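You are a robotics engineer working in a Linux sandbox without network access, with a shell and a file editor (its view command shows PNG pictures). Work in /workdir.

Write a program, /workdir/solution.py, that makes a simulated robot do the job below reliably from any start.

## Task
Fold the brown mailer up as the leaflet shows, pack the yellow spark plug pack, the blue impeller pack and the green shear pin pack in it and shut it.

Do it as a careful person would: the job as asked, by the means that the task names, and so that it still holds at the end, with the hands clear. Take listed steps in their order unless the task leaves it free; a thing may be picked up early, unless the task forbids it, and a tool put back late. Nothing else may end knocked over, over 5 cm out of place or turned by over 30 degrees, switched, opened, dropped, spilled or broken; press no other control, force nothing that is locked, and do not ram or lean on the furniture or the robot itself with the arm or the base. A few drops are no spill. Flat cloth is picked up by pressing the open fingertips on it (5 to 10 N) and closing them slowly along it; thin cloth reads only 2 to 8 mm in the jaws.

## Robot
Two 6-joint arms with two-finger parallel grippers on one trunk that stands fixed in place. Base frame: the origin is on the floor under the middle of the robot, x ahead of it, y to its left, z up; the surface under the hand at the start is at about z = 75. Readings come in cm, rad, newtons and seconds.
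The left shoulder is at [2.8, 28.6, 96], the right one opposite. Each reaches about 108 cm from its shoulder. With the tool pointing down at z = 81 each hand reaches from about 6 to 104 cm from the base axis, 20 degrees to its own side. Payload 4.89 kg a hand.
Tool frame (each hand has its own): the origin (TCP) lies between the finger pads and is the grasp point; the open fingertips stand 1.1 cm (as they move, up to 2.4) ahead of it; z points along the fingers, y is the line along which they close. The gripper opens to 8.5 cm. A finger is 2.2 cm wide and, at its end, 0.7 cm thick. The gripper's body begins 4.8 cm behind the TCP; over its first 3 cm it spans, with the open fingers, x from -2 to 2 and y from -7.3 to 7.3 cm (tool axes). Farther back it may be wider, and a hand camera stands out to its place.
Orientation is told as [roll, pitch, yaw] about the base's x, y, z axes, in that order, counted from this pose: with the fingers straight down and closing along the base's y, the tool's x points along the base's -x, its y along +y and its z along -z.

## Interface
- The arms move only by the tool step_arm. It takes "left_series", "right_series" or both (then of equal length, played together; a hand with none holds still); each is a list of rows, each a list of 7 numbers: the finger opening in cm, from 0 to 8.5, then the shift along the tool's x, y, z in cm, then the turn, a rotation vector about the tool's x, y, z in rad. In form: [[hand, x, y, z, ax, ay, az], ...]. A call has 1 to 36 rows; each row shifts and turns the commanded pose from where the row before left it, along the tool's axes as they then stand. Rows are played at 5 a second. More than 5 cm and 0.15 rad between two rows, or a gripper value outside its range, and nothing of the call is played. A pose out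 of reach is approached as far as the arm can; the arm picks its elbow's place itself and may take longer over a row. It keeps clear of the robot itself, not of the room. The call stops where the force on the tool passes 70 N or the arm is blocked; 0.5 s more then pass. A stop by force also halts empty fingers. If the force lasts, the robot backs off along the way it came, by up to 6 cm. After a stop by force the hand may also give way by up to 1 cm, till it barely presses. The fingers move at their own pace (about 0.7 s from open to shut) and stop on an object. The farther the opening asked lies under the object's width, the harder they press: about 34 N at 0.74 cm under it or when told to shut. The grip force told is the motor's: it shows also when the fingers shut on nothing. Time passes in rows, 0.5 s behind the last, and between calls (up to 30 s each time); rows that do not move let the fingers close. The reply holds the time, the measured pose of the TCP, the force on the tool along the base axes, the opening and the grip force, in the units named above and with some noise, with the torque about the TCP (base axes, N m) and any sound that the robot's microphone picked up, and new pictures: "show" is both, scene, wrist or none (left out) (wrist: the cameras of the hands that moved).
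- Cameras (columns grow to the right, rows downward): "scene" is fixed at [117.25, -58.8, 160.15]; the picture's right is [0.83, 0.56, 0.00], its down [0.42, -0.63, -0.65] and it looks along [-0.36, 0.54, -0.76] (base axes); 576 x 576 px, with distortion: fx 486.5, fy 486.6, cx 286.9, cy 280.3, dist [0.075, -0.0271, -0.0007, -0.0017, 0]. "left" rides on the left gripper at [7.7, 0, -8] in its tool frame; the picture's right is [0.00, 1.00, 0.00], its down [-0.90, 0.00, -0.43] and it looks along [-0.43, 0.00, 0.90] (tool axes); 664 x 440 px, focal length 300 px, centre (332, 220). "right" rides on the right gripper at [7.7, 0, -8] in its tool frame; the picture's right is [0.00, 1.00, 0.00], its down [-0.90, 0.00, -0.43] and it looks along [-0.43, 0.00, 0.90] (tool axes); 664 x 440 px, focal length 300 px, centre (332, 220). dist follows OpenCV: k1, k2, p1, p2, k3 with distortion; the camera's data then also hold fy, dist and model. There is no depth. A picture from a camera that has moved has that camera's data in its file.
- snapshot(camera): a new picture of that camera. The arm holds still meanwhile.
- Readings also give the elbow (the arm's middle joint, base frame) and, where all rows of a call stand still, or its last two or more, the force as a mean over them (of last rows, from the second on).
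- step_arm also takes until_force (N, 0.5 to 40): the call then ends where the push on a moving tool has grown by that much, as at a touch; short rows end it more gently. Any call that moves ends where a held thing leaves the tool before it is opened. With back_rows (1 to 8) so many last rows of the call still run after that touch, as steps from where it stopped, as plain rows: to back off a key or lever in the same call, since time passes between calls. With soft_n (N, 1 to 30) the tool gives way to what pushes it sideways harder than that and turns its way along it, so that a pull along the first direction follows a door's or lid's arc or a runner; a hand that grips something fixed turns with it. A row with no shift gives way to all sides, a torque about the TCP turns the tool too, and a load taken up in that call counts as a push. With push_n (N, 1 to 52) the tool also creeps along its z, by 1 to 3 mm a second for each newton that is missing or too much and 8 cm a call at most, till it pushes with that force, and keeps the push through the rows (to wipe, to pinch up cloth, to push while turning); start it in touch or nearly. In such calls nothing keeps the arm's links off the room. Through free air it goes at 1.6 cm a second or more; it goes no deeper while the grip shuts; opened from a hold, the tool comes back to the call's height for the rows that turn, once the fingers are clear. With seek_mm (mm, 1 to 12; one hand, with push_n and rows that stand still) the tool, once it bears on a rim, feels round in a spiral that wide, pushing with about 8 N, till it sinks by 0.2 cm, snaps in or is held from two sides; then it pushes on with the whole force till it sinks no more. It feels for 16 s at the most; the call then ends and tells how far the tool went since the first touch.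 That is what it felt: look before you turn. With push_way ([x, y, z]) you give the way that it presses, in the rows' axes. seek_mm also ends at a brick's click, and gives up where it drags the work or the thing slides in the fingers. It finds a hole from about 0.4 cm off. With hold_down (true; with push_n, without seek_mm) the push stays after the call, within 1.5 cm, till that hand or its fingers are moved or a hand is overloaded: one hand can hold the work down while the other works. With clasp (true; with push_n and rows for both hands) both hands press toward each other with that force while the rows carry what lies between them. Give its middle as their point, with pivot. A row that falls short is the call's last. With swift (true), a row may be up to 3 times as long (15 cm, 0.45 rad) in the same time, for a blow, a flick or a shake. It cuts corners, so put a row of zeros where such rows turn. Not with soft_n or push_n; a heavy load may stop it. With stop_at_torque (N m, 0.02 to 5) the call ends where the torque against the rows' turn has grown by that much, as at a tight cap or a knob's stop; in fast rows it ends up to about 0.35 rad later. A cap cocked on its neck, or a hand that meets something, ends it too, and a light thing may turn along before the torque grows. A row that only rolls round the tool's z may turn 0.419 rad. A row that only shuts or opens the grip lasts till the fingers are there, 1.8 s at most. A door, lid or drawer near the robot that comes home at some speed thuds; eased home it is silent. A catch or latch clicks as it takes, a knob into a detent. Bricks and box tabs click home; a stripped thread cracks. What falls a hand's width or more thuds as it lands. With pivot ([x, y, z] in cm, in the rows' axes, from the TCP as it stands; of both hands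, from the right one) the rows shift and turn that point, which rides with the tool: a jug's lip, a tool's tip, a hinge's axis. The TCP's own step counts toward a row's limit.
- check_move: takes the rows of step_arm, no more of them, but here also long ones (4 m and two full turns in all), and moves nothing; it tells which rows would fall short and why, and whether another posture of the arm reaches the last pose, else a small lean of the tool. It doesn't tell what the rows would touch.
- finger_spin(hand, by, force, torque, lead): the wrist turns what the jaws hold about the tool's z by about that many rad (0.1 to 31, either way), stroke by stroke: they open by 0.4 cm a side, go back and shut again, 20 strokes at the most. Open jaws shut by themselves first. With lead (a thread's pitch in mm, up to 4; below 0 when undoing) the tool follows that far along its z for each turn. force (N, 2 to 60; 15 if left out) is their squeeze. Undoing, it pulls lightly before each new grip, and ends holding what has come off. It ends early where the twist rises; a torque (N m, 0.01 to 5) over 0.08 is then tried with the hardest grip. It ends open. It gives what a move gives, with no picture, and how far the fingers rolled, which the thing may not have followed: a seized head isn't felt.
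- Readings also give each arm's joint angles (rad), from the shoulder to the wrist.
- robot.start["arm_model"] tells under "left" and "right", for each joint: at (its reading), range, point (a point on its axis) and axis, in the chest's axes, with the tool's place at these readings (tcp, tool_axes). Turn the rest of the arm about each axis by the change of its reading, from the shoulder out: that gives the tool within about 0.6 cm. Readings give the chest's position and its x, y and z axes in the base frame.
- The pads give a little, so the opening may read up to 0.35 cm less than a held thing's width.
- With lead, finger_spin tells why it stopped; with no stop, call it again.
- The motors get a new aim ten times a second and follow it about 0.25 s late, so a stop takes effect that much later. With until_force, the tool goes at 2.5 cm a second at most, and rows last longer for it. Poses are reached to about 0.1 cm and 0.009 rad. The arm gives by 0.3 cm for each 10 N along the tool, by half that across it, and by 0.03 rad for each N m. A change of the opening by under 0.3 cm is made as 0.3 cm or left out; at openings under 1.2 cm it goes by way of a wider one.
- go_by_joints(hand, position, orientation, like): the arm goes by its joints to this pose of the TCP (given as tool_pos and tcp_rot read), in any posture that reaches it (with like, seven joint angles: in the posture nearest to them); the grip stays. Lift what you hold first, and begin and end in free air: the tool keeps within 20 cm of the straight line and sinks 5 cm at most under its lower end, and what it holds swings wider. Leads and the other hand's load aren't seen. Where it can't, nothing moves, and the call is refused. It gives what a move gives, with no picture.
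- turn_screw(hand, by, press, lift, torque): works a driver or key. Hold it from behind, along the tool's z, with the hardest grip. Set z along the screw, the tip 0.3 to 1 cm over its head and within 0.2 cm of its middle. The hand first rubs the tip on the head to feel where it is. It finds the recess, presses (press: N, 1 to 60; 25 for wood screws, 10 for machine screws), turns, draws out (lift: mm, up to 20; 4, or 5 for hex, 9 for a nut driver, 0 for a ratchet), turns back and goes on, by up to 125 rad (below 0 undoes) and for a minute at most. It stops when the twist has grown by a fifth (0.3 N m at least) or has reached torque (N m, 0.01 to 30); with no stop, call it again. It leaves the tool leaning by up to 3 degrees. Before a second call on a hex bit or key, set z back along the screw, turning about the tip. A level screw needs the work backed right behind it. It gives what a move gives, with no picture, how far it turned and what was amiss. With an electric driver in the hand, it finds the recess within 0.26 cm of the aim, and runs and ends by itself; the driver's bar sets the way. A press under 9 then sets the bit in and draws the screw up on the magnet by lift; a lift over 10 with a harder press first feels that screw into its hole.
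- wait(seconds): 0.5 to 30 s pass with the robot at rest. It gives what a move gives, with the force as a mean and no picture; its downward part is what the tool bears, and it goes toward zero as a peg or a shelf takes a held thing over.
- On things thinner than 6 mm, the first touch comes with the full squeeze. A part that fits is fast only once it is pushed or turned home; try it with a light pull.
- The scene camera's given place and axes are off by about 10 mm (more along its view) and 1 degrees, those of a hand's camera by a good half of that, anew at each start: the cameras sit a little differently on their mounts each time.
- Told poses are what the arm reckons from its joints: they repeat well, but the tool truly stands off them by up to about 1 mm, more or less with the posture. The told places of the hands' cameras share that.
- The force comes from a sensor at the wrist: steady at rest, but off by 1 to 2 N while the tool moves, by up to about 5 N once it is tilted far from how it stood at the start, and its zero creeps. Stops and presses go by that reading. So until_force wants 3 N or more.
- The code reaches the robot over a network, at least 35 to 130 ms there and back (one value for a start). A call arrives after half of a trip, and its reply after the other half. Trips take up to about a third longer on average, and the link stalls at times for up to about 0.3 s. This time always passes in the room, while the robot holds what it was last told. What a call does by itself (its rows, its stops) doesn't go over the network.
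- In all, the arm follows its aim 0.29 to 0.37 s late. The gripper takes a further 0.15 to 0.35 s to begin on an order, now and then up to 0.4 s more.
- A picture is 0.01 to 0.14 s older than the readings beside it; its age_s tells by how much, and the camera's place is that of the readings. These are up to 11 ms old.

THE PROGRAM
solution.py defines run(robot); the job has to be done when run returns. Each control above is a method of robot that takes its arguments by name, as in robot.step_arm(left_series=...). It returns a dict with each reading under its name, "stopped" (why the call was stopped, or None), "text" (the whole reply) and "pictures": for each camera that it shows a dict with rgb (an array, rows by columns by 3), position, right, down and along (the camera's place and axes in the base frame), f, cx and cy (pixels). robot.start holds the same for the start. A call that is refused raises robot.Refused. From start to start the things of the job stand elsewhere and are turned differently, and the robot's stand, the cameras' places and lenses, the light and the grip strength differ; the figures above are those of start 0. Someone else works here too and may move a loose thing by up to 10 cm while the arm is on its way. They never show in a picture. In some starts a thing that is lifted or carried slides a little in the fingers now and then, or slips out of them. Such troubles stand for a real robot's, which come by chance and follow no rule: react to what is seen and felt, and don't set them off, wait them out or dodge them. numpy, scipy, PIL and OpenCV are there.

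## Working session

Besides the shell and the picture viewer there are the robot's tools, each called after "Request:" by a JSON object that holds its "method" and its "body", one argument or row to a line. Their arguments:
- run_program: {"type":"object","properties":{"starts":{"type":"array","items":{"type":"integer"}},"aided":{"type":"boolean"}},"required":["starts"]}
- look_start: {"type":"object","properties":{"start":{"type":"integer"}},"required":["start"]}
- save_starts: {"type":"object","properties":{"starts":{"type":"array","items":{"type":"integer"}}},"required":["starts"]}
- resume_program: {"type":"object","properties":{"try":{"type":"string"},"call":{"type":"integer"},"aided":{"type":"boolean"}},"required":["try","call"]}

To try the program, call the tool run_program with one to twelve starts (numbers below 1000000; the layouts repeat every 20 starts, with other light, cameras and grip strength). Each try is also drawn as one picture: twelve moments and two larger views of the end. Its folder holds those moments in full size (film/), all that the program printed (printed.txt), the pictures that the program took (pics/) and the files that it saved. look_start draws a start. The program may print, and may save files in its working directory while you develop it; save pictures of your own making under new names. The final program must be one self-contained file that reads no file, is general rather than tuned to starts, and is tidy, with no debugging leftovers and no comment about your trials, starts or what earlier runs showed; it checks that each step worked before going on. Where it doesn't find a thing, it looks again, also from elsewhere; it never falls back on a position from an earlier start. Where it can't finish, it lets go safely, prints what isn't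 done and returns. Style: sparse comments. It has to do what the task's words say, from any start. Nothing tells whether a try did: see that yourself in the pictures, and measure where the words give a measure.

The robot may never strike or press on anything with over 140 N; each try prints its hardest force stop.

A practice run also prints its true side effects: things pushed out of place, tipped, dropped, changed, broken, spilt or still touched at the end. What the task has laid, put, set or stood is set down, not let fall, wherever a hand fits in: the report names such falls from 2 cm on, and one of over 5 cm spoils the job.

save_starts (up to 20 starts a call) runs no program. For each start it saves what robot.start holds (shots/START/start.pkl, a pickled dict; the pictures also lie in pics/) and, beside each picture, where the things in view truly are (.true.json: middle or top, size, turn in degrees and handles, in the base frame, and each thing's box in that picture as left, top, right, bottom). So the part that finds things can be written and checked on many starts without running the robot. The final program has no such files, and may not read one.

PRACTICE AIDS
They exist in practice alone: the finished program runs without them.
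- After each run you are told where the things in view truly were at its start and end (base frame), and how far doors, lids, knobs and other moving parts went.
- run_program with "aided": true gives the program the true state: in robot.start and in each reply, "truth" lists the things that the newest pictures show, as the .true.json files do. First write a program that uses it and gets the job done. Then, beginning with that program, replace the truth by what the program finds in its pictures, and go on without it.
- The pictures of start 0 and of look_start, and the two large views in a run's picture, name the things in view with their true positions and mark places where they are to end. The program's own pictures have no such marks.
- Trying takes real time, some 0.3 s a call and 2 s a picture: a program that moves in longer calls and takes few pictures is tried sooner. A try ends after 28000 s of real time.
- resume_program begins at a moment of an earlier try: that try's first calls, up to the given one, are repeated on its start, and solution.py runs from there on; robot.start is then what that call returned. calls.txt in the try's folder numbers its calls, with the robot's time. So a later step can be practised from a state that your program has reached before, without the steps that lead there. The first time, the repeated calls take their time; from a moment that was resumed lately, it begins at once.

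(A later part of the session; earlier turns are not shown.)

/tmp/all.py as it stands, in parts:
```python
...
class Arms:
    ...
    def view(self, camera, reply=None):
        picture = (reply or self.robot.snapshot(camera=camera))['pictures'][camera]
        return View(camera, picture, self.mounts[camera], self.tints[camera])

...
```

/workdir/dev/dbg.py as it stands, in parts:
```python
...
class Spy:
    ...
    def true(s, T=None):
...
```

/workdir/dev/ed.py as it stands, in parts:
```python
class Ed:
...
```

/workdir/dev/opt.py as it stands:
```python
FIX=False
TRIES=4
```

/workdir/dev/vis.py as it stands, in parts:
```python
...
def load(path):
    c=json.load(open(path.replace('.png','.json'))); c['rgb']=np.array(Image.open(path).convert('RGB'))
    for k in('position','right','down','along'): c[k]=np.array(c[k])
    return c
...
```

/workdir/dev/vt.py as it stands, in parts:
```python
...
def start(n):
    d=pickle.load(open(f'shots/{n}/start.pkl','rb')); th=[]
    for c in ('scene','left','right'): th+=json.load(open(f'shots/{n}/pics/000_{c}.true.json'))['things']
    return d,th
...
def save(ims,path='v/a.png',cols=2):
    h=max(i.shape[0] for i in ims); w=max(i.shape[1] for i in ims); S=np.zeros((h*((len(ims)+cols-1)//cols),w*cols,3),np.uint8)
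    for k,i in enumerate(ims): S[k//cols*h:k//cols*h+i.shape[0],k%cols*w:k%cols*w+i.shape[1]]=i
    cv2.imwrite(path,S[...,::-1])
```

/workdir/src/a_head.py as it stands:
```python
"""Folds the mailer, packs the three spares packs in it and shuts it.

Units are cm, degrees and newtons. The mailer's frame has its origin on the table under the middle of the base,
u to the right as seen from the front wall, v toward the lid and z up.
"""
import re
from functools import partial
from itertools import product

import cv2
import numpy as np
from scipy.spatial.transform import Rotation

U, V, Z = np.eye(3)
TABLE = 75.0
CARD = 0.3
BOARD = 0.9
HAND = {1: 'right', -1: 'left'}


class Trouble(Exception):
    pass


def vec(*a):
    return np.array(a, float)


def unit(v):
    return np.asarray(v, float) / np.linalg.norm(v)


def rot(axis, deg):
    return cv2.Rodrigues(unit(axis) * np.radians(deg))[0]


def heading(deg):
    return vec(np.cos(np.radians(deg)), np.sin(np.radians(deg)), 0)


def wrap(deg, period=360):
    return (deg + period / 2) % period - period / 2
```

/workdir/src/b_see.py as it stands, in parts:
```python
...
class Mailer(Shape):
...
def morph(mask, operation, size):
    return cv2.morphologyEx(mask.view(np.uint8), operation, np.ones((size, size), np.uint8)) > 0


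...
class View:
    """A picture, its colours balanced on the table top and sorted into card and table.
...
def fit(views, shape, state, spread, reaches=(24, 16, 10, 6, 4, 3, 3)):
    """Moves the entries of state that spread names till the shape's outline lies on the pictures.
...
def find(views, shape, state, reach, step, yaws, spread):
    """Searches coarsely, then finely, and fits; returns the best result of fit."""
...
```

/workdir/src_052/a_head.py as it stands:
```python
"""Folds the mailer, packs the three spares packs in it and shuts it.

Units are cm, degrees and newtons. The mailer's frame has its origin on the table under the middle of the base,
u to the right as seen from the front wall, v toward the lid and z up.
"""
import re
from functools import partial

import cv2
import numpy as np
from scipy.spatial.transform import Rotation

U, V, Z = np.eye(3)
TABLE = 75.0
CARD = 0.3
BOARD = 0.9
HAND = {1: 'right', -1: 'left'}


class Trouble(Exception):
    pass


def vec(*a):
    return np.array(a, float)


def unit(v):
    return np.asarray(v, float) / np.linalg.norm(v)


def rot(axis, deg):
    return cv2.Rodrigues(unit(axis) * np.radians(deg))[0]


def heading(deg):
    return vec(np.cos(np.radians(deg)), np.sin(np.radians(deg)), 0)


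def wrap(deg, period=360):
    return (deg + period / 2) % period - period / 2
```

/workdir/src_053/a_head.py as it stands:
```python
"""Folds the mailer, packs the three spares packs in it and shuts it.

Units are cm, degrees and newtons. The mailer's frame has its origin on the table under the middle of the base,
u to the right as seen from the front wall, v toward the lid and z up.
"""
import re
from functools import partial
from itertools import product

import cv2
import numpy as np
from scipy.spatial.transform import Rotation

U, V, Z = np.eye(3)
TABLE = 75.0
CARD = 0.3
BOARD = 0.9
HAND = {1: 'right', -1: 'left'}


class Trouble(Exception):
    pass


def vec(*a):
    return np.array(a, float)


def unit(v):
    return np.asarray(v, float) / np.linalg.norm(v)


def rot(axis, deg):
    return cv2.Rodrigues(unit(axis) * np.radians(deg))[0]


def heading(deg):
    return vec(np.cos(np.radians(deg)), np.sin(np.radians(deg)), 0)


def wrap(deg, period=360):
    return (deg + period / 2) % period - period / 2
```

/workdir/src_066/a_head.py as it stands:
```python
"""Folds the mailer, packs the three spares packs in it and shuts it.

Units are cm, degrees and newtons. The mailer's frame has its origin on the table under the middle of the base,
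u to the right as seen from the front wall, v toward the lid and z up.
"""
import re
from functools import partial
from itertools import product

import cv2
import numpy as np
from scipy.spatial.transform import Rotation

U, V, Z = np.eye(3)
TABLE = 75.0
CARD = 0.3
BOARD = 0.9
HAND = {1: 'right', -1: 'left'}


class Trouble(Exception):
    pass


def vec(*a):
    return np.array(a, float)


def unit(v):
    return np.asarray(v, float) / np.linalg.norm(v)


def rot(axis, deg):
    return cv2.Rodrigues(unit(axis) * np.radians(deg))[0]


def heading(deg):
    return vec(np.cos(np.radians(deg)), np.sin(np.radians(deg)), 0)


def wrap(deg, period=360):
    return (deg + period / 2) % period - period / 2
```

```bash
cd /workdir; cat src/f_shut.py; cat dev/dbg.py
```

```text
# ---------------------------------------------------------------- packing and shutting

SLOTS = {GREEN: (-3.0, -1), YELLOW: (3.8, 1), BLUE: (0.8, 0)}  # the u to set down at, and the side to push toward


class Job(Folding):
    def grasp(self, pack, state, height=0.0):
        """The pose that takes the pack across its width, with the camera away from the lid."""
        centre = vec(state['x'], state['y'], TABLE + state['z'] + 0.6)
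        way = unit((centre - self.point((0, 12, 0))) * (1, 1, 0)) - 0.8 * U
        camera = max(state['yaw'], state['yaw'] + 180, key=lambda deg: heading(deg) @ way)
        R = tool(camera, *(11 * heading(camera)[:2]))
        return centre - R[:, 2] * tip_length(pack.width) + Z * height, R, pack.width + 1.2

    def approach(self, pack):
        """Ends just over the pack, having seen it from there; looks round where it is not as last seen."""
        lookouts = [(24, 0), (3, -3), (38, 8), (38, -10)]
        state, near = self.packs[pack], 0
        for _ in range(12):
            if state is None:
                require(lookouts, f'the {pack.name} is not in sight')
                self.go(1, moved(self.arms.aim[1], Z * 6), self.at((*lookouts.pop(0), 22), tool(lean_v=-11)), 2)
                x, y, _ = self.arms.aim[1][0]
                state, near = self.spot(pack, [self.arms.view('right')], {'x': x, 'y': y, 'z': 0}, 36), 0
                continue
            u, v, _ = self.local(vec(state['x'], state['y'], TABLE))
            if 10 < u < 18.5 and abs(v) < 12:
                self.go(1, moved(self.arms.aim[1], Z * 8), self.parked(1))
                self.shift(*self.point(U * (u - 21))[:2], self.state['yaw'])
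                near = False
            over = self.grasp(pack, state, 5 if near else 12)
            self.go(1, moved(self.arms.aim[1], Z * max(0, over[0][2] - self.arms.aim[1][0][2])), over, 2)
            view = self.arms.view('right')
            seen = self.packs[pack] = self.spot(pack, [view], state, 13)
            stays = False
            if seen:
                turned = wrap(seen['yaw'] - state['yaw'], 90 if pack.length - pack.width < 0.5 else 180)
                seen['yaw'] = state['yaw'] + turned
                stays = max(abs(seen['x'] - state['x']), abs(seen['y'] - state['y']), abs(turned) / 8) < 1.5
            way = self.way_to_room(pack, view) if stays else None
            if way is not None:
                self.drag(pack, way)
            elif stays and near:
                return
            state, near = seen, stays and way is None
        raise Trouble(f'the {pack.name} does not lie still')

    def way_to_room(self, pack, view):
        """How the pack has to shift so that no wall or other pack is where a finger has to go; None if not at all."""
        state = self.packs[pack]
        middle, turn = vec(state['x'], state['y'], TABLE), rot(Z, state['yaw'])
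        if self.is_inside(middle):
            way = vec(SLOTS[pack][0], 0.35, 0) - self.local(middle)
            return None if np.all(abs(way) < (0.45, 1.5, 1)) else self.axes @ way
        for other in list(SLOTS)[list(SLOTS).index(pack) + 1:]:
            seen = self.spot(other, [view], state, 10)
            for along, across, _ in (other.posed(other.samples, seen)[0] - middle) @ turn if seen else []:
                if abs(along) < 1.8 and abs(across) < pack.width / 2 + 2:
                    return -1.8 * np.sign(across) * turn[:, 1]
        return None

    def drag(self, pack, way):
        """Draws the pack along by the fingertips on its top; the other hand holds the box down if it lies in there."""
        state, R = self.packs[pack], self.arms.aim[1][1]
        middle = vec(state['x'], state['y'], TABLE + state['z'] + pack.height)
        top = middle - R[:, 2] * tip_length(0), R, 0
        if self.is_inside(middle):
            self.press(-1, -9.2, 0, outward(-1, 45), (0, 0, 12), level=6.6)
        self.go(1, moved(top, Z * 6), 2, moved(top, Z * 3), 1)
        self.go(1, moved(top, -Z * 0.7), step=0.25, until_force=4)
        self.go(1, *[moved(self.arms.aim[1], by) for by in (-Z * 0.25, way - Z * 0.25, way + Z * 2)], step=0.5)
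        if self.is_inside(middle):
            self.go(-1, moved(self.arms.aim[-1], Z * 3), self.parked(-1))
        state.update(x=state['x'] + way[0], y=state['y'] + way[1])

    def is_packed(self, pack):
        state = self.packs[pack]
        return state and np.all(abs(self.local(pack.posed(pack.corners, state)[0]) - 0.3 * V) < (9, 5.5, 4))

    def pack(self, pack):
        self.doubts = []
        u, side = SLOTS[pack]
        if self.holder:
            self.shift(*self.room([(-13, 15, -8, 9), (-20, 20, 9, 22)], 53, min(self.place[1], 21), -90))
        self.approach(pack)
        self.pick(pack)
        self.set_down(pack, u)
        if side:
            start, end, R = u - (pack.width / 2 + 2) * side, (6.8 - pack.width) * side, tool(lean_v=-11)
            self.go(1, self.at((start, 0.35, 4.2), R), 3, self.at((start, 0.35, 1), R), 1,
                    self.at((end, 0.35, 1), R), 2, self.at((end - side * 0.6, 0.35, 1), R), step=1.5)
        self.go(1, moved(self.arms.aim[1], Z * 6), self.at((0, -1, 14), tool(lean_v=-11), 6))
        self.packs[pack] = self.spot(pack, self.look([1]), self.state, 12)
        self.go(1, self.at((20, -3, 14), tool(lean_v=-11), 6))
        require(self.is_packed(pack), f'the {pack.name} does not lie in the mailer')

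    def pick(self, pack):
        state, squeeze = self.packs[pack], pack.width - 0.8
        self.go(1, self.grasp(pack, state, 3.5))
        if self.go(1, self.grasp(pack, state), step=0.5, until_force=8):
            require(self.tips(1)[2] < state['z'] + pack.height - 0.55, 'a finger landed on something')
            self.go(1, moved(self.arms.aim[1], Z * 0.15))
        self.picked, self.packs[pack] = moved(self.arms.aim[1], gap=squeeze), None
        require(-0.45 < self.arms.set_gap(1, squeeze) - pack.width < 0.9, f'the {pack.name} is not in the fingers')

    def set_down(self, pack, u):
        """Lifts the held pack, sees how it sits in the fingers, and lowers it till it bears on the base."""
        def at(u, v, z):
            return self.at((u, v, z), tool(lean_v=-11), pack.width, self.picked[2])

        halt = 20, -2, 5.5
        out = [moved(self.picked, Z * 8), at(18.5, 0, 9)] if self.is_inside(self.picked[0]) else []
        self.go(1, moved(self.picked, Z * 2), moved(self.picked, Z * 4), *out, at(*halt), 1, carrying=True)
        require(self.arms.gap(1) > self.picked[2] + 0.3, f'the {pack.name} slipped out')
        x, y, z = self.point(halt - Z * 0.6)
        held = {'x': x, 'y': y, 'z': z - TABLE, 'yaw': self.state['yaw'] + 90}
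        spread = {'x': 1, 'y': 1, 'z': 0.5, 'yaw': 1}
        seen, agree, _ = find(self.look([1, -1])[:1], pack, held, 3, 1, [held['yaw']], spread)
        v = 0.35 - (self.axes[:2, 1] @ (seen['x'] - x, seen['y'] - y) if agree > 15 else 0)
        self.go(1, at(18.5, v, 9), at(u + 1, v, 9), at(u, v, 8.5), 1, *[at(u, v, z) for z in (7, 5.5, 4.2, 3.2)],
                carrying=True)
        self.go(1, at(u, v, 0.5), step=0.3, until_force=4, carrying=True)
        require(self.tips(1)[2] < 2.6, f'the {pack.name} does not go down')
        self.picked = None
        self.arms.set_gap(1, pack.width + 0.7)
        self.go(1, moved(self.arms.aim[1], Z * 3), 1, step=1.5)

    def shift(self, x, y, yaw):
        self.grip(-1)
        self.slide(x, y, yaw)
        self.release()
        self.move({k: [self.parked(k)] for k in HAND})

    def make_ready(self):
        """Brings the box farther out, where the hands can lean over it toward the robot."""
        self.doubts = []
        self.go(1, self.parked(1))
        self.shift(*self.room([(-13, 13, -8, 9), (-20, 20, 9, 22)], 61, min(self.place[1], 14), -106))
        self.look([1, -1])

    def on_lid(self, lid, bend=None):
        """Origin and axes of the lid, or of the tuck flap at that bend: z runs along the panel, v out of its back."""
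        back = rot(U, np.clip(self.state['back wall'], 87, 90) - 90)
        origin, turn = vec(0, 6.15, 0.15) + back @ Z * 6.29, back @ rot(U, lid)
        return (origin, turn) if bend is None else (origin + turn @ Z * 11.98, turn @ rot(U, bend))

    def wings(self):
        """Both hands bend the wings and bring the lid over till the wings are inside the side walls."""
        names = {k: HAND[k] + ' lid wing' for k in HAND}
        self.doubts = [angles('lid', 0, 60), *[angles(name, 0, 90, 15) for name in names.values()]]
        self.move({k: [self.at((18 * k, -4, 22), outward(k), 4)] for k in HAND})
        self.look([1, -1], self.doubts)

        def at(k, lid, wing, gap, back=0):
            origin, turn = self.on_lid(lid)
            bent = rot(Z, -k * wing)
            tips = origin + turn @ (vec(9.2 * k, 0, 7.7 + back) + bent @ U * k * 3)
            return self.at(tips, turn @ bent @ outward(k), 0, gap)

        def both(*keys):
            self.move({k: [key if isinstance(key, int) else at(k, *key) for key in keys] for k in HAND})

        lid, bent = self.state['lid'], np.mean([self.state[name] for name in names.values()])
        both((lid, bent, 4, 9), 1, (lid, bent, 4), 1)
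        both((lid, bent, 0))
        require(all(0.15 < self.arms.gap(k) < 0.7 for k in HAND), 'a wing is not in the fingers')
        upright = min(lid, 10)
        both((upright, bent, 0), *[(upright, wing, 0) for wing in np.linspace(bent, 96, 13)[1:]], 2,
             *[(deg, 96, 0) for deg in np.linspace(upright, 58, 10)[1:]], (58, 90, 0))
        self.arms.wait(5)
        both((50, 90, 0))
        both((50, 90, 2))
        both((50, 90, 2, 5), 1)
        self.move({k: [moved(self.arms.aim[k], self.axes @ U * 8 * k), self.at((22 * k, -4, 20), outward(k), 2)]
                   for k in HAND})
        self.state.update({'lid': 42, **dict.fromkeys(names.values(), 88)})
        self.look([1, -1], self.doubts)
        require(self.state['lid'] > 27 and min(self.state[name] for name in names.values()) > 75,
                'the wings are not inside')

    def back(self, point, normal):
        """Sets the right fingertips behind that point, so that the light box cannot give way."""
        R = tool(0, 45, 25)
        stop = self.touching(R, point, normal)
        self.go(1, self.at((20, 12, 16), R), moved(stop, self.axes @ vec(2, 2.5, 2)), stop)

    def tuck_flap(self):
        """The left hand takes the flap from the side and bends it, while the right one backs the lid."""
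        self.doubts = [angles('lid', 12, 72), angles('tuck flap', 0, 90, 10)]
        lid, bent = self.state['lid'], self.state['tuck flap']

        def at(lid, bend, u, gap):
            origin, turn = self.on_lid(lid, bend)
            return self.at(origin + turn @ vec(-u, 0, 3.2), turn @ np.column_stack([Z, -V, U]), 0, gap)

        origin, turn = self.on_lid(47)
        self.back(origin + turn @ Z * 2, turn @ V)
        self.go(-1, moved(at(lid, bent, 12, 3.5), Z * 4), at(lid, bent, 11.5, 3.5), 1, at(lid, bent, 6.3, 3.5), 1)
        require(0.15 < self.arms.set_gap(-1, 0) < 0.7, 'the tuck flap is not in the fingers')
        self.go(-1, *[at(*key, 6.3, 0) for key in np.linspace((lid, bent), (47, 95), 13)[1:]], 15,
                *[at(47, bend, 6.3, 0) for bend in (87, 78, 69, 60)])
        self.arms.set_gap(-1, 2.5)
        self.move({-1: [at(47, 60, 11.5, 2.5), 1, self.at((-17, -4, 22), outward(-1), 6)],
                   1: [self.arms.drawn_back(1, 14), self.at((24, -4, 20), outward(1))]})
        self.state.update({'lid': 42, 'tuck flap': 54})
        self.look([1, -1], self.doubts)
        require(self.state['tuck flap'] > 30, 'the tuck flap is not bent')

    def shut(self):
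        """One hand, astride the lid's front crease, guides the flap in and presses; the other backs the box."""
        def inside(lid):
            return 180 - lid - np.degrees(np.arcsin(12 * (1 - np.sin(np.radians(lid))) / 5.6))

        def astride(lid, bend, back=0, wider=0):
            (a, A), (b, B) = self.on_lid(lid), self.on_lid(lid, bend)
            a, b = a + A @ vec(0, 0.15, 9), b + B @ vec(0, 0.15, 3.8)
            across = unit(b - a)
            R = np.column_stack([-U, -across, np.cross(U, across)])
            return self.at((a + b) / 2 - R[:, 2] * back, R, min(np.linalg.norm(b - a) + wider, 8.5))

        def pressing(lid, lean):
            origin, turn = self.on_lid(lid)
            R = tool(180, lean_v=-lean)
            return self.at(origin + turn @ vec(0, 0.15, 9) - R[:, 1] * 2.6, R, 5.2)

        self.doubts = [[{'lid': lid, 'tuck flap': bend} for lid in range(24, 91, 6) for bend in (50, 68)]
                       + [{'lid': lid, 'tuck flap': inside(lid)} for lid in range(66, 91, 3)],
                       *[angles(HAND[k] + ' lid wing', 45, 90, 15) for k in HAND]]
        lid, bend = self.state['lid'], self.state['tuck flap']
        self.back(vec(0, 6.3, 4.3), V)
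        if bend < inside(max(lid, 62)) - 8:
            self.go(-1, astride(lid, bend, 7, 1.5), astride(lid, bend, 1.5, 1.5), astride(lid, bend, 0, 0.6), 1,
                    *[astride(*key) for key in np.linspace((lid, bend), (max(lid, 54), 118), 9)[1:]], 3)
            self.go(-1, *[astride(deg, 118) for deg in (57, 60, 63, 66, 69)], 2, pressing(70, 32), 2, pressing(72, 15))
        else:
            self.go(-1, moved(pressing(lid, 5), Z * 6), pressing(lid, 5))
        self.go(-1, *[pressing(deg, 5) for deg in (76, 80, 84, 87, 90, 92) if deg > lid], 10)
        self.lift_off(-1)
        self.lift_off(1)
        self.move({k: [self.at((24 * k, -6, 14), tool(lean_u=30 * k))] for k in HAND})
        self.arms.wait(4)
        self.state.update({'lid': 90, 'tuck flap': 90})
        self.look([1, -1], self.doubts)
        require(self.state['lid'] > 84 and self.state['tuck flap'] > 80, 'the lid does not stay shut')

    def steps(self):
        return [('raising the front wall', self.front_wall), ('raising the back wall', self.back_wall),
                *[(f'folding the {HAND[k]} ears in', partial(self.ears, k)) for k in (1, -1)],
                *[(f'rolling the {HAND[k]} side wall', partial(self.side_wall, k)) for k in (-1, 1)],
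                *[(f'packing the {pack.name}', partial(self.pack, pack)) for pack in SLOTS],
                ('setting the box ready', self.make_ready),
                ('bending the wings', self.wings), ('bending the tuck flap', self.tuck_flap),
                ('shutting the lid', self.shut)]

    def attempt(self, name, step):
        for tries in range(6):
            try:
                if tries:
                    self.withdraw()
                    self.look([1, -1], self.doubts)
                step()
                return True
            except (Trouble, self.robot.Refused) as trouble:
                print(f'{name}: {trouble}')
        return False


def run(robot):
    job = Job(robot)
    steps = job.steps()
    try:
        job.survey()
        while steps and job.attempt(*steps[0]):
            del steps[0]
        if steps:
            job.withdraw()
    except (Trouble, robot.Refused) as trouble:
        print(trouble)
    print('not done: ' + ', '.join(name for name, _ in steps) if steps else 'the mailer is packed and shut')


# ---- development only
import inspect, pickle, base64, time as _time
np.set_printoptions(precision=2, suppress=True, linewidth=220)
RESUME = None; LAST = None; TRIES = 2; FIX = True
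LOG = []; FITS = []; LOOKS = []
_fit = fit
def fit(*a, **k):
    r = _fit(*a, **k); FITS.append((int(r[1]), round(float(r[2]), 2))); return r
def say(*a, loud=False):
    LOG.append(' '.join(map(str, a)))
    if loud: print(*a)
def short(n):
    return n.replace('left ', 'L').replace('right ', 'R').replace(' wall', '').replace('lid wing', 'wing').replace('tuck ', '').replace(' ear', 'E').replace('wall ', '')
class Spy:
    def __init__(s, robot, n=0):
        s.r, s.n, s.Refused, s.start, s.seen, s.truth, s.job, s.t = robot, n, robot.Refused, robot.start, {}, {}, None, 0
        s.take(robot.start); s.shown = {}
    def take(s, r):
        t = r.get('truth') or []; t = t['things'] if isinstance(t, dict) else t
        s.seen = {x['name'].replace('brown mailer ', ''): x for x in t}; s.truth.update(s.seen); s.t = r.get('time', s.t)
    def true(s, T=None):
        T = T or s.seen; A = []; P = []; Y = []
        for n, (q, d) in {'brown mailer': ((0, 0), 0), 'back wall': ((0, 6.15), 0), 'front wall': ((0, -6.15), 180), 'left outer wall': ((-10.33, 0), -90), 'right outer wall': ((10.33, 0), 90)}.items():
            t = T.get(n)
            if t is None: continue
            A.append(q); P.append((t.get('pivot') or t['centre'])[:2])
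            if 'axis' in t: Y.append(heading(np.degrees(np.arctan2(t['axis'][1], t['axis'][0])) + d))
        st = {h: T[h]['now'] for h in Mailer.HINGES if h in T}
        if Y:
            y = np.mean(Y, 0); yaw = np.degrees(np.arctan2(y[1], y[0])); c = np.mean(np.array(P) - np.array(A) @ rot(Z, yaw)[:2, :2].T, 0)
            st.update(x=c[0], y=c[1], yaw=yaw)
        return st
    def __getattr__(s, name):
        def call(**k):
            w = '>'.join(f.function for f in inspect.stack(0)[::-1] if f.function not in ('run', 'attempt', 'go', 'move', 'call', '<module>', '<listcomp>', 'view', 'both') and f.filename == __file__)
            s.n += 1
            try: r = getattr(s.r, name)(**k)
            except s.Refused as e:
                say(s.n, w, 'REFUSED', e, loud=True); raise
            if name == 'check_move':
                say(s.n, w, 'check', r['text'][:300]); return r
            s.take(r)
            if name == 'snapshot':
                s.views.append(dict(s.seen)); return r
            old, s.job.arms.reply = s.job.arms.reply, r; out = []
            for h in HAND:
                F = s.job.force(h)
                if HAND[h] + '_series' in k or np.linalg.norm(F) > 4: out.append(f"{HAND[h][0].upper()}{s.job.tips(h)}F{np.round(F).astype(int)}g{s.job.arms.gap(h):.2f}".replace('  ', ' '))
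            s.job.arms.reply = old; st = s.true(); ch = {h: v for h, v in st.items() if abs(v - s.shown.get(h, 0)) > (0.12 if h in 'xy' else 0.7 if h == 'yaw' else 1.4)}; s.shown.update(ch)
            ex = [l[:200] for l in r['text'].split('\n') if not l.startswith(('time', 'left_', 'right_', 'chest', 'stopped', 'stops so', 'left joints', 'right joints'))]
            say(s.n, f'{s.t:.0f}s', w, *out, '|', *[f'{short(h)}={v:.1f}' if h in ('x', 'y', 'yaw') else f'{short(h)}={v:.0f}' for h, v in ch.items()], (r["stopped"] or "")[:190], *ex)
            return r
        return call
    views = []
class Debug(Job):
    def look(self, hands, doubts=()):
        prior = dict(self.state); del FITS[:]; spy = self.robot; del spy.views[:]; failed = None; views = []; view = self.arms.view
        self.arms.view = lambda c: views.append(view(c)) or views[-1]
        try: super().look(hands, doubts)
        except Trouble as t: failed = t
        del self.arms.view
        T = {}; [T.update(v) for v in spy.views]; st = spy.true(T) if T else {}
        err = {h: self.state[h] - v for h, v in st.items()}
        e = {short(h): round(float(v), 2 if h in 'xy' else 1) for h, v in err.items() if h in ('x', 'y', 'yaw') or abs(v) > 4}
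        bad = failed or any(abs(v) > (0.5 if h in 'xy' else 2.5 if h == 'yaw' else 12 if any(h in o[0] for o in doubts) else 999) for h, v in err.items())
        say('   look', spy.n, 'BAD' if bad else '', failed or '', FITS, e)
        LOOKS.append(dict(n=spy.n, hands=hands, doubts=doubts, prior=prior, true=st, got=dict(self.state), mounts={c: m.copy() for c, m in self.arms.mounts.items()}))
        if bad and FIX and 'x' in st: self.state.update(st)
        elif failed: raise failed
        return views
    def spot(self, pack, views, near, reach):
        del FITS[:]; r = super().spot(pack, views, near, reach); t = self.robot.seen.get(pack.name) or self.robot.truth.get(pack.name)
        say('   spot', self.robot.n, pack.name[:5], FITS, r and t and vec(r['x'] - t['centre'][0], r['y'] - t['centre'][1], r['z'] + TABLE - t['foot_top_z'][0], wrap(r['yaw'] - t['yaw'], 180)),
            t and ('true', self.local(np.array(t['centre'])), wrap(t['yaw'] - self.state['yaw'], 180).__round__(), t['tilt']))
        return r
    def belief(self):
        return dict(state=self.state, doubts=self.doubts, packs={p.name: v for p, v in self.packs.items()}, free=self.free, place=self.place, holder=self.holder, mounts=self.arms.mounts, aim=self.arms.aim, n=self.robot.n)
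def run(robot):
    b = RESUME and robot.start["time"] > 0 and pickle.loads(base64.b64decode(RESUME)); spy = Spy(robot, b['n'] if b else 0); job = spy.job = Debug(spy); steps = job.steps(); B = {}
    try:
        if b:
            job.state, job.doubts, job.free, job.place, job.holder, job.arms.mounts, job.arms.aim = (b[k] for k in ('state', 'doubts', 'free', 'place', 'holder', 'mounts', 'aim'))
            job.arms.aim = job.arms.aim or {k: (*job.arms.pose(k), job.arms.gap(k)) for k in HAND}
            job.packs = {p: b['packs'][p.name] for p in SLOTS}; first = b['step']
        else:
            job.survey(); first = 0; st = spy.true(spy.truth)
            say('survey', FITS[-3:], vec(*[job.state[k] - st.get(k, 0) for k in ('x', 'y', 'yaw')]), job.arms.mounts['left'], job.arms.mounts['right'])
        steps = STEPS(job) if 'STEPS' in globals() else steps
        for i, (name, step) in list(enumerate(steps))[first:LAST]:
            B[i] = pickle.loads(pickle.dumps({**job.belief(), 'step': i})); say('==', i, name, 'after call', spy.n, f't={spy.t:.0f}')
            for tries in range(TRIES):
                try:
                    if tries: job.withdraw(); job.look([1, -1], job.doubts)
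                    step(); break
                except (Trouble, robot.Refused) as t: say('TROUBLE', i, spy.n, str(t)[:110], loud=True)
            else: break
        else: B[i + 1] = {**job.belief(), 'step': i + 1}
        say('end', {short(h): round(v, 1) for h, v in spy.true(spy.truth).items()}); print('end', max(B), round(spy.t))
    except Exception:
        import traceback; say(traceback.format_exc(), loud=True)
    finally:
        open('log.txt', 'w').write('\n'.join(LOG) + '\n'); pickle.dump((B, LOOKS), open('belief.pkl', 'wb'))
```

```bash
cd /workdir/runs/068_start0/pics; python3 -c "
from PIL import Image
ims=[Image.open(f) for f in ['002_right.png','005_right.png','007_right.png','010_left.png']]
W=Image.new('RGB',(1328,880))
for i,m in enumerate(ims): W.paste(m,((i%2)*664,(i//2)*440))
W.save('/tmp/m.png')
ims=[Image.open(f) for f in ['000_scene.png','013_scene.png']]
W=Image.new('RGB',(1152,576))
for i,m in enumerate(ims): W.paste(m,(i*576,0))
W.save('/tmp/m2.png')
"
```

```text
(no output)
```

View /tmp/m.png

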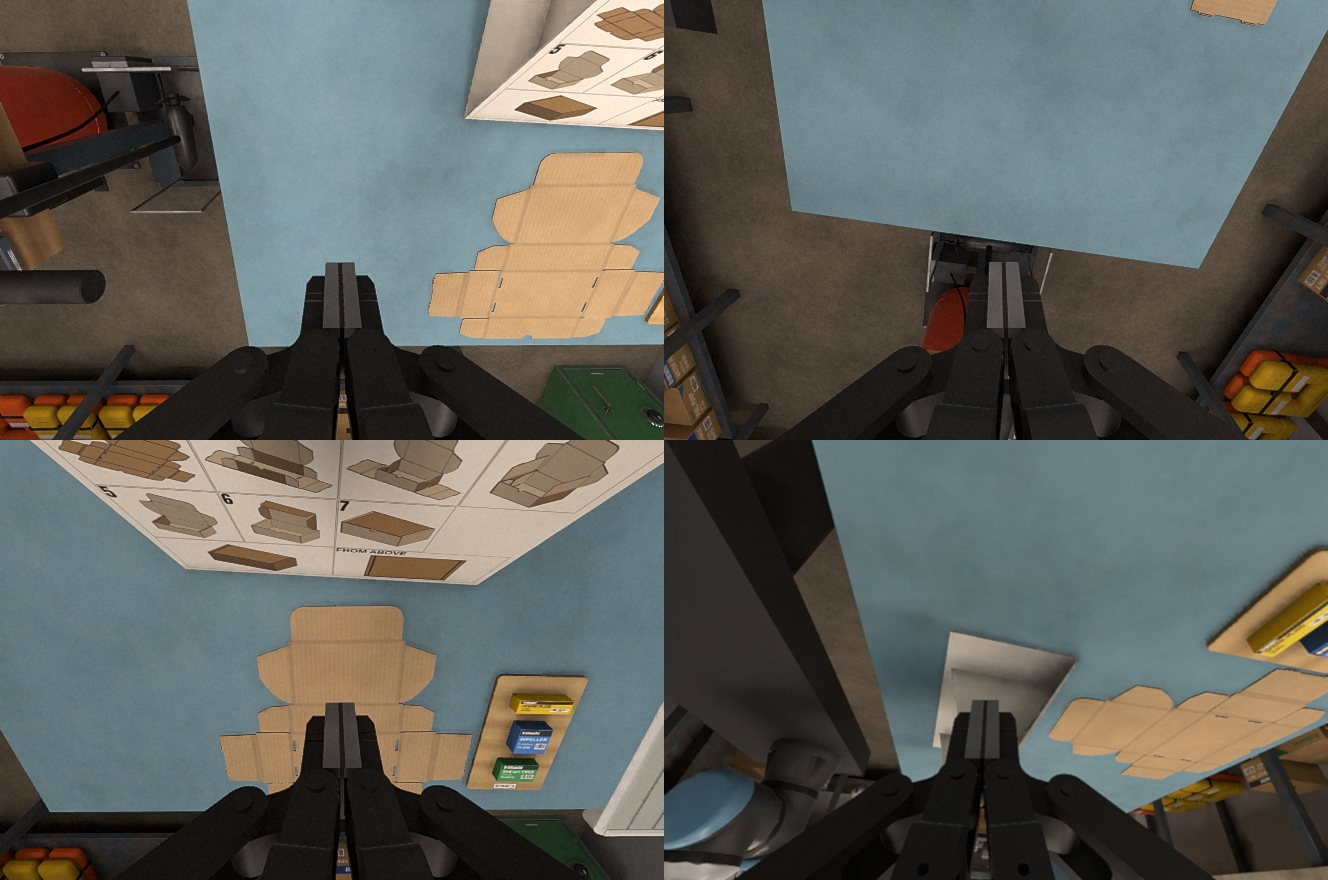

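View /tmp/m2.png

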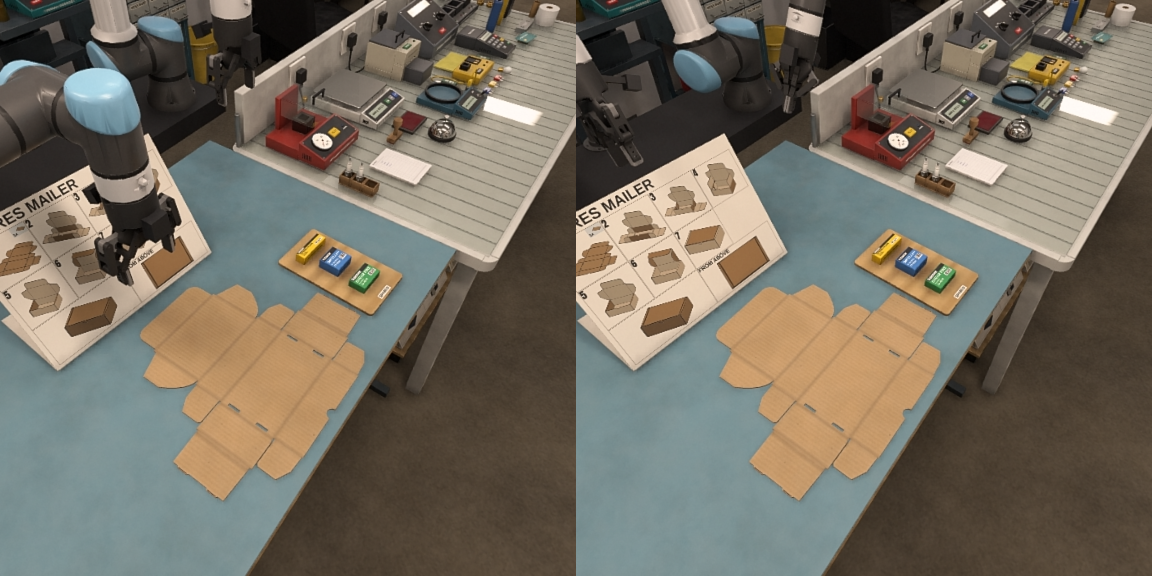

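```bash
cd /workdir; ls dev | tr '\n' ' '; echo; ls runs | grep -E "start0$|start20$|start40$|start80$" | tr '\n' ' '; echo; grep -l -i -E "spin|turn.*blank" dev/*.py | tr '\n' ' '; cat dev/res.py | head -30; cat dev/ed.py
```

```text
cal.py dbg.py e1.py e10.py e11.py e12.py e13.py e14.py e15.py e16.py e17.py e18.py e19.py e2.py e20.py e21.py e22.py e23.py e24.py e25.py e3.py e4.py e5.py e6.py e7.py e8.py e9.py e_fold_assist.txt ed.py f2.py f3.py feas.py l.sh lf.py lg.sh lib0.py lib1.py lib2.py lib3.py mk_all.sh mock.py opt.py patch.py res.py rl.py stats.py t1.py t2.py t3.py t4.py t5.py t6.py t7.py tip.py top.py vis.py vt.py wb.py 
068_start0 
import sys,pickle,base64,glob
d=glob.glob(f'/workdir/runs/{sys.argv[1]}*')[0]; b=pickle.load(open(d+'/belief.pkl','rb'))[0][int(sys.argv[2])]
open('/workdir/dev/opt.py','w').write(f"RESUME = {base64.b64encode(pickle.dumps(b))!r}\n"+''.join(a+'\n' for a in sys.argv[3:])); print(d,'call',b['n'])
class Ed:
    def __init__(s,p): s.p='/workdir/src/'+p; s.s=open(s.p).read()
    def __call__(s,a,b):
        assert s.s.count(a)==1,(a,s.s.count(a)); s.s=s.s.replace(a,b); open(s.p,'w').write(s.s)
    def between(s,a,b,new):
        i=s.s.index(a); j=s.s.index(b,i); s.s=s.s[:i]+new+s.s[j:]; open(s.p,'w').write(s.s)
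```

```bash
cd /workdir; cat dev/lf.py; python3 -c "
import pickle,json
for n in 0,80,100,120,140,1,2:
    s=pickle.load(open(f'shots/{n}/start.pkl','rb')); print(n,s['left_tool_pos'],s['right_tool_pos'],s['pictures']['scene']['position'])
"; ls shots/80 shots/80/pics; python3 -c "
import json
for n in 80,100,1,2,3:
  t=json.load(open(f'/workdir/shots/{n}/pics/000_scene.true.json')); t=t['things'] if isinstance(t,dict) else t
  print([x for x in t if 'leaflet' in x['name'] or 'instruc' in x['name']])
"
```

```text
import pickle,os
exec(''.join(open(f'src/{n}').read() for n in ('a_head.py','b_see.py')))
np.set_printoptions(precision=2,suppress=True,linewidth=200)
F=rot(Z,86)@rot(U,63); O=vec(55.0,-20.4,75)
pts=np.array([(a,b,0) for a in np.linspace(-19,19,40) for b in np.linspace(1,28,30)])@F.T+O
for n in 0,80,100,120,140:
    s=pickle.load(open(f'shots/{n}/start.pkl','rb'))
    for c,p in s['pictures'].items():
        v=View(c,p,np.zeros(6),np.zeros((80,80))); px=v.project(pts,{}); ok=np.all((px>0)&(px<np.array(v.size[::-1])-1),1)&((pts-v.position)@v.axes[2]>5)
        if ok.sum()<30: continue
        L=sample(v.light,px[ok])[:,0]; r=sample(v.red,px[ok])[:,0]; b=sample(v.blue,px[ok])[:,0]; m=L>np.percentile(L,60); t=np.median(v.light[v.table]); cd=v.card&(v.light>70)
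        print(n,c,ok.sum(),'light/table',np.percentile(L[m],[5,50,95])/t,'red',np.percentile(r[m],[5,50,95]),'blue',np.percentile(b[m],[5,50,95]),'card',np.array([np.median(v.light[cd])/t,np.median(v.red[cd]),np.median(v.blue[cd])]))
0 [53.45, 16.95, 108.62] [68.5, -25.55, 102.34] [117.25 -58.8  160.15]
80 [62.49, 20.26, 108.0] [62.83, -33.69, 104.56] [132.87  33.15 147.54]
100 [53.81, 15.7, 102.7] [51.93, -21.19, 104.7] [131.42  29.56 150.36]
120 [61.34, 20.49, 100.77] [52.76, -18.96, 102.49] [122.01  38.71 149.8 ]
140 [61.54, 25.0, 105.76] [54.46, -31.36, 100.01] [131.91  86.81 151.69]
1 [57.85, 17.85, 103.57] [68.81, -34.95, 99.35] [ 37.85 -63.62 153.83]
2 [68.35, 23.28, 103.19] [57.97, -26.83, 101.57] [ 36.04  81.72 135.81]
shots/80:
pics
start.pkl

shots/80/pics:
000_left.json
000_left.png
000_left.true.json
000_right.json
000_right.png
000_right.true.json
000_scene.json
000_scene.png
000_scene.true.json
[{'name': 'mailer leaflet', 'centre': [45.4, -19.7, 88.3], 'size': [42.0, 19.3, 26.5], 'yaw': 86.0, 'tilt': 0, 'foot_top_z': [75.0, 101.5], 'box': [253, 92, 452, 284]}]
[{'name': 'mailer leaflet', 'centre': [45.4, -19.7, 88.3], 'size': [42.0, 19.3, 26.5], 'yaw': 86.0, 'tilt': 0, 'foot_top_z': [75.0, 101.5], 'box': [265, 68, 481, 278]}]
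[]
[{'name': 'mailer leaflet', 'centre': [91.1, 19.5, 88.3], 'size': [42.0, 19.3, 26.5], 'yaw': -93.0, 'tilt': 0, 'foot_top_z': [75.0, 101.5], 'box': [-14, 141, 198, 417]}]
[]
```

```bash
cd /workdir; python3 - <<'E'
import sys; sys.path.insert(0,'dev')
from ed import Ed
e=Ed('a_head.py')
e=Ed('b_see.py') if 'class Pack' in open('src/b_see.py').read() else e
e('''MAILER = Mailer()
''','''class Leaflet(Shape):
    """A sheet that leans back from the front edge of its foot; the origin is the middle of that edge."""

    def __init__(self):
        super().__init__([([(21, 0), (21, 29.7), (-21, 29.7), (-21, 0)], -0.2, 0)], 1.2, 4)

    @staticmethod
    def frames(state):
        return [(rot(Z, state['yaw']) @ rot(U, state['lean']), vec(state['x'], state['y'], TABLE))]

    @staticmethod
    def contrast(view):
        white = (abs(view.red - 0.05) < 0.09) & (abs(view.blue + 0.08) < 0.09) & (view.light > 60)
        paper = morph(morph(white, cv2.MORPH_OPEN, 3), cv2.MORPH_CLOSE, 41) & ~view.table
        return view.red + 0.07, white, view.table, paper - np.float32(2) * view.table


MAILER, LEAFLET = Mailer(), Leaflet()
''')
E
cat > dev/lf2.py <<'E'
import pickle,os,json,time
from PIL import Image
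exec(''.join(open(f'src/{n}').read() for n in ('a_head.py','b_see.py')))
np.set_printoptions(precision=2,suppress=True,linewidth=200)
def show(r): return {k:round(float(v),1) for k,v in r[0].items() if isinstance(k,str)},int(r[1]),round(float(r[2]),2)
for n in 0,80,100,120,140,1,2,3,4,5:
    s=pickle.load(open(f'shots/{n}/start.pkl','rb')); t=time.time()
    views=[View(c,p,np.zeros(6),np.zeros((80,80))) for c,p in s['pictures'].items()]
    r=find(views,LEAFLET,dict(x=55,y=-15,lean=63),21,3,range(0,360,15),{'x':3,'y':3,'yaw':8,**{('scene',i):1.2 for i in range(6)}})
    print(n,show(r),round(time.time()-t,1))
def load(f):
    j=json.load(open(f+'.json')); j['rgb']=np.array(Image.open(f+'.png').convert('RGB')); return View('right',j,np.zeros(6),np.zeros((80,80)))
for fs in ['002'],['007'],['012'],['002','007'],['002','007','012']:
    views=[load(f'runs/068_start0/pics/{f}_right') for f in fs]
    print(fs,show(fit(views,LEAFLET,dict(x=57,y=-22,yaw=90,lean=63),{'x':3,'y':3,'yaw':8,'lean':2})))
E
python3 dev/lf2.py
```

```text
0 ({'x': 54.9, 'y': -20.4, 'lean': 63.0, 'yaw': 86.9}, 138, 0.91) 0.2
80 ({'x': 54.9, 'y': -19.8, 'lean': 63.0, 'yaw': 86.5}, 138, 0.86) 0.2
100 ({'x': 54.6, 'y': -19.4, 'lean': 63.0, 'yaw': 87.1}, 153, 0.86) 0.2
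120 ({'x': 55.0, 'y': -20.6, 'lean': 63.0, 'yaw': 86.7}, 158, 0.9) 0.2
140 ({'x': 54.6, 'y': -20.1, 'lean': 63.0, 'yaw': 86.2}, 131, 0.93) 0.2
1 ({'x': 45.7, 'y': -19.1, 'lean': 63.0, 'yaw': 162.3}, 16, 0.35) 0.2
2 ({'x': 31.2, 'y': -42.6, 'lean': 63.0, 'yaw': 179.1}, 45, 0.85) 0.2
3 ({'x': 33.6, 'y': -36.9, 'lean': 63.0, 'yaw': 90.1}, 14, 0.82) 0.2
4 ({'x': 81.7, 'y': 7.6, 'lean': 63.0, 'yaw': 271.6}, 185, 0.98) 0.2
5 ({'x': 38.8, 'y': -37.2, 'lean': 63.0, 'yaw': 317.2}, 6, 0.55) 0.2
['002'] ({'x': 54.5, 'y': -21.8, 'yaw': 86.8, 'lean': 62.9}, 28, 0.82)
['007'] ({'x': 55.3, 'y': -20.1, 'yaw': 86.8, 'lean': 60.6}, 74, 1.0)
['012'] ({'x': 57.0, 'y': -22.0, 'yaw': 90.0, 'lean': 63.0}, 0, 0.0)
['002', '007'] ({'x': 55.0, 'y': -20.6, 'yaw': 85.9, 'lean': 61.2}, 65, 0.63)
['002', '007', '012'] ({'x': 55.3, 'y': -20.1, 'yaw': 86.8, 'lean': 60.5}, 82, 0.74)
```

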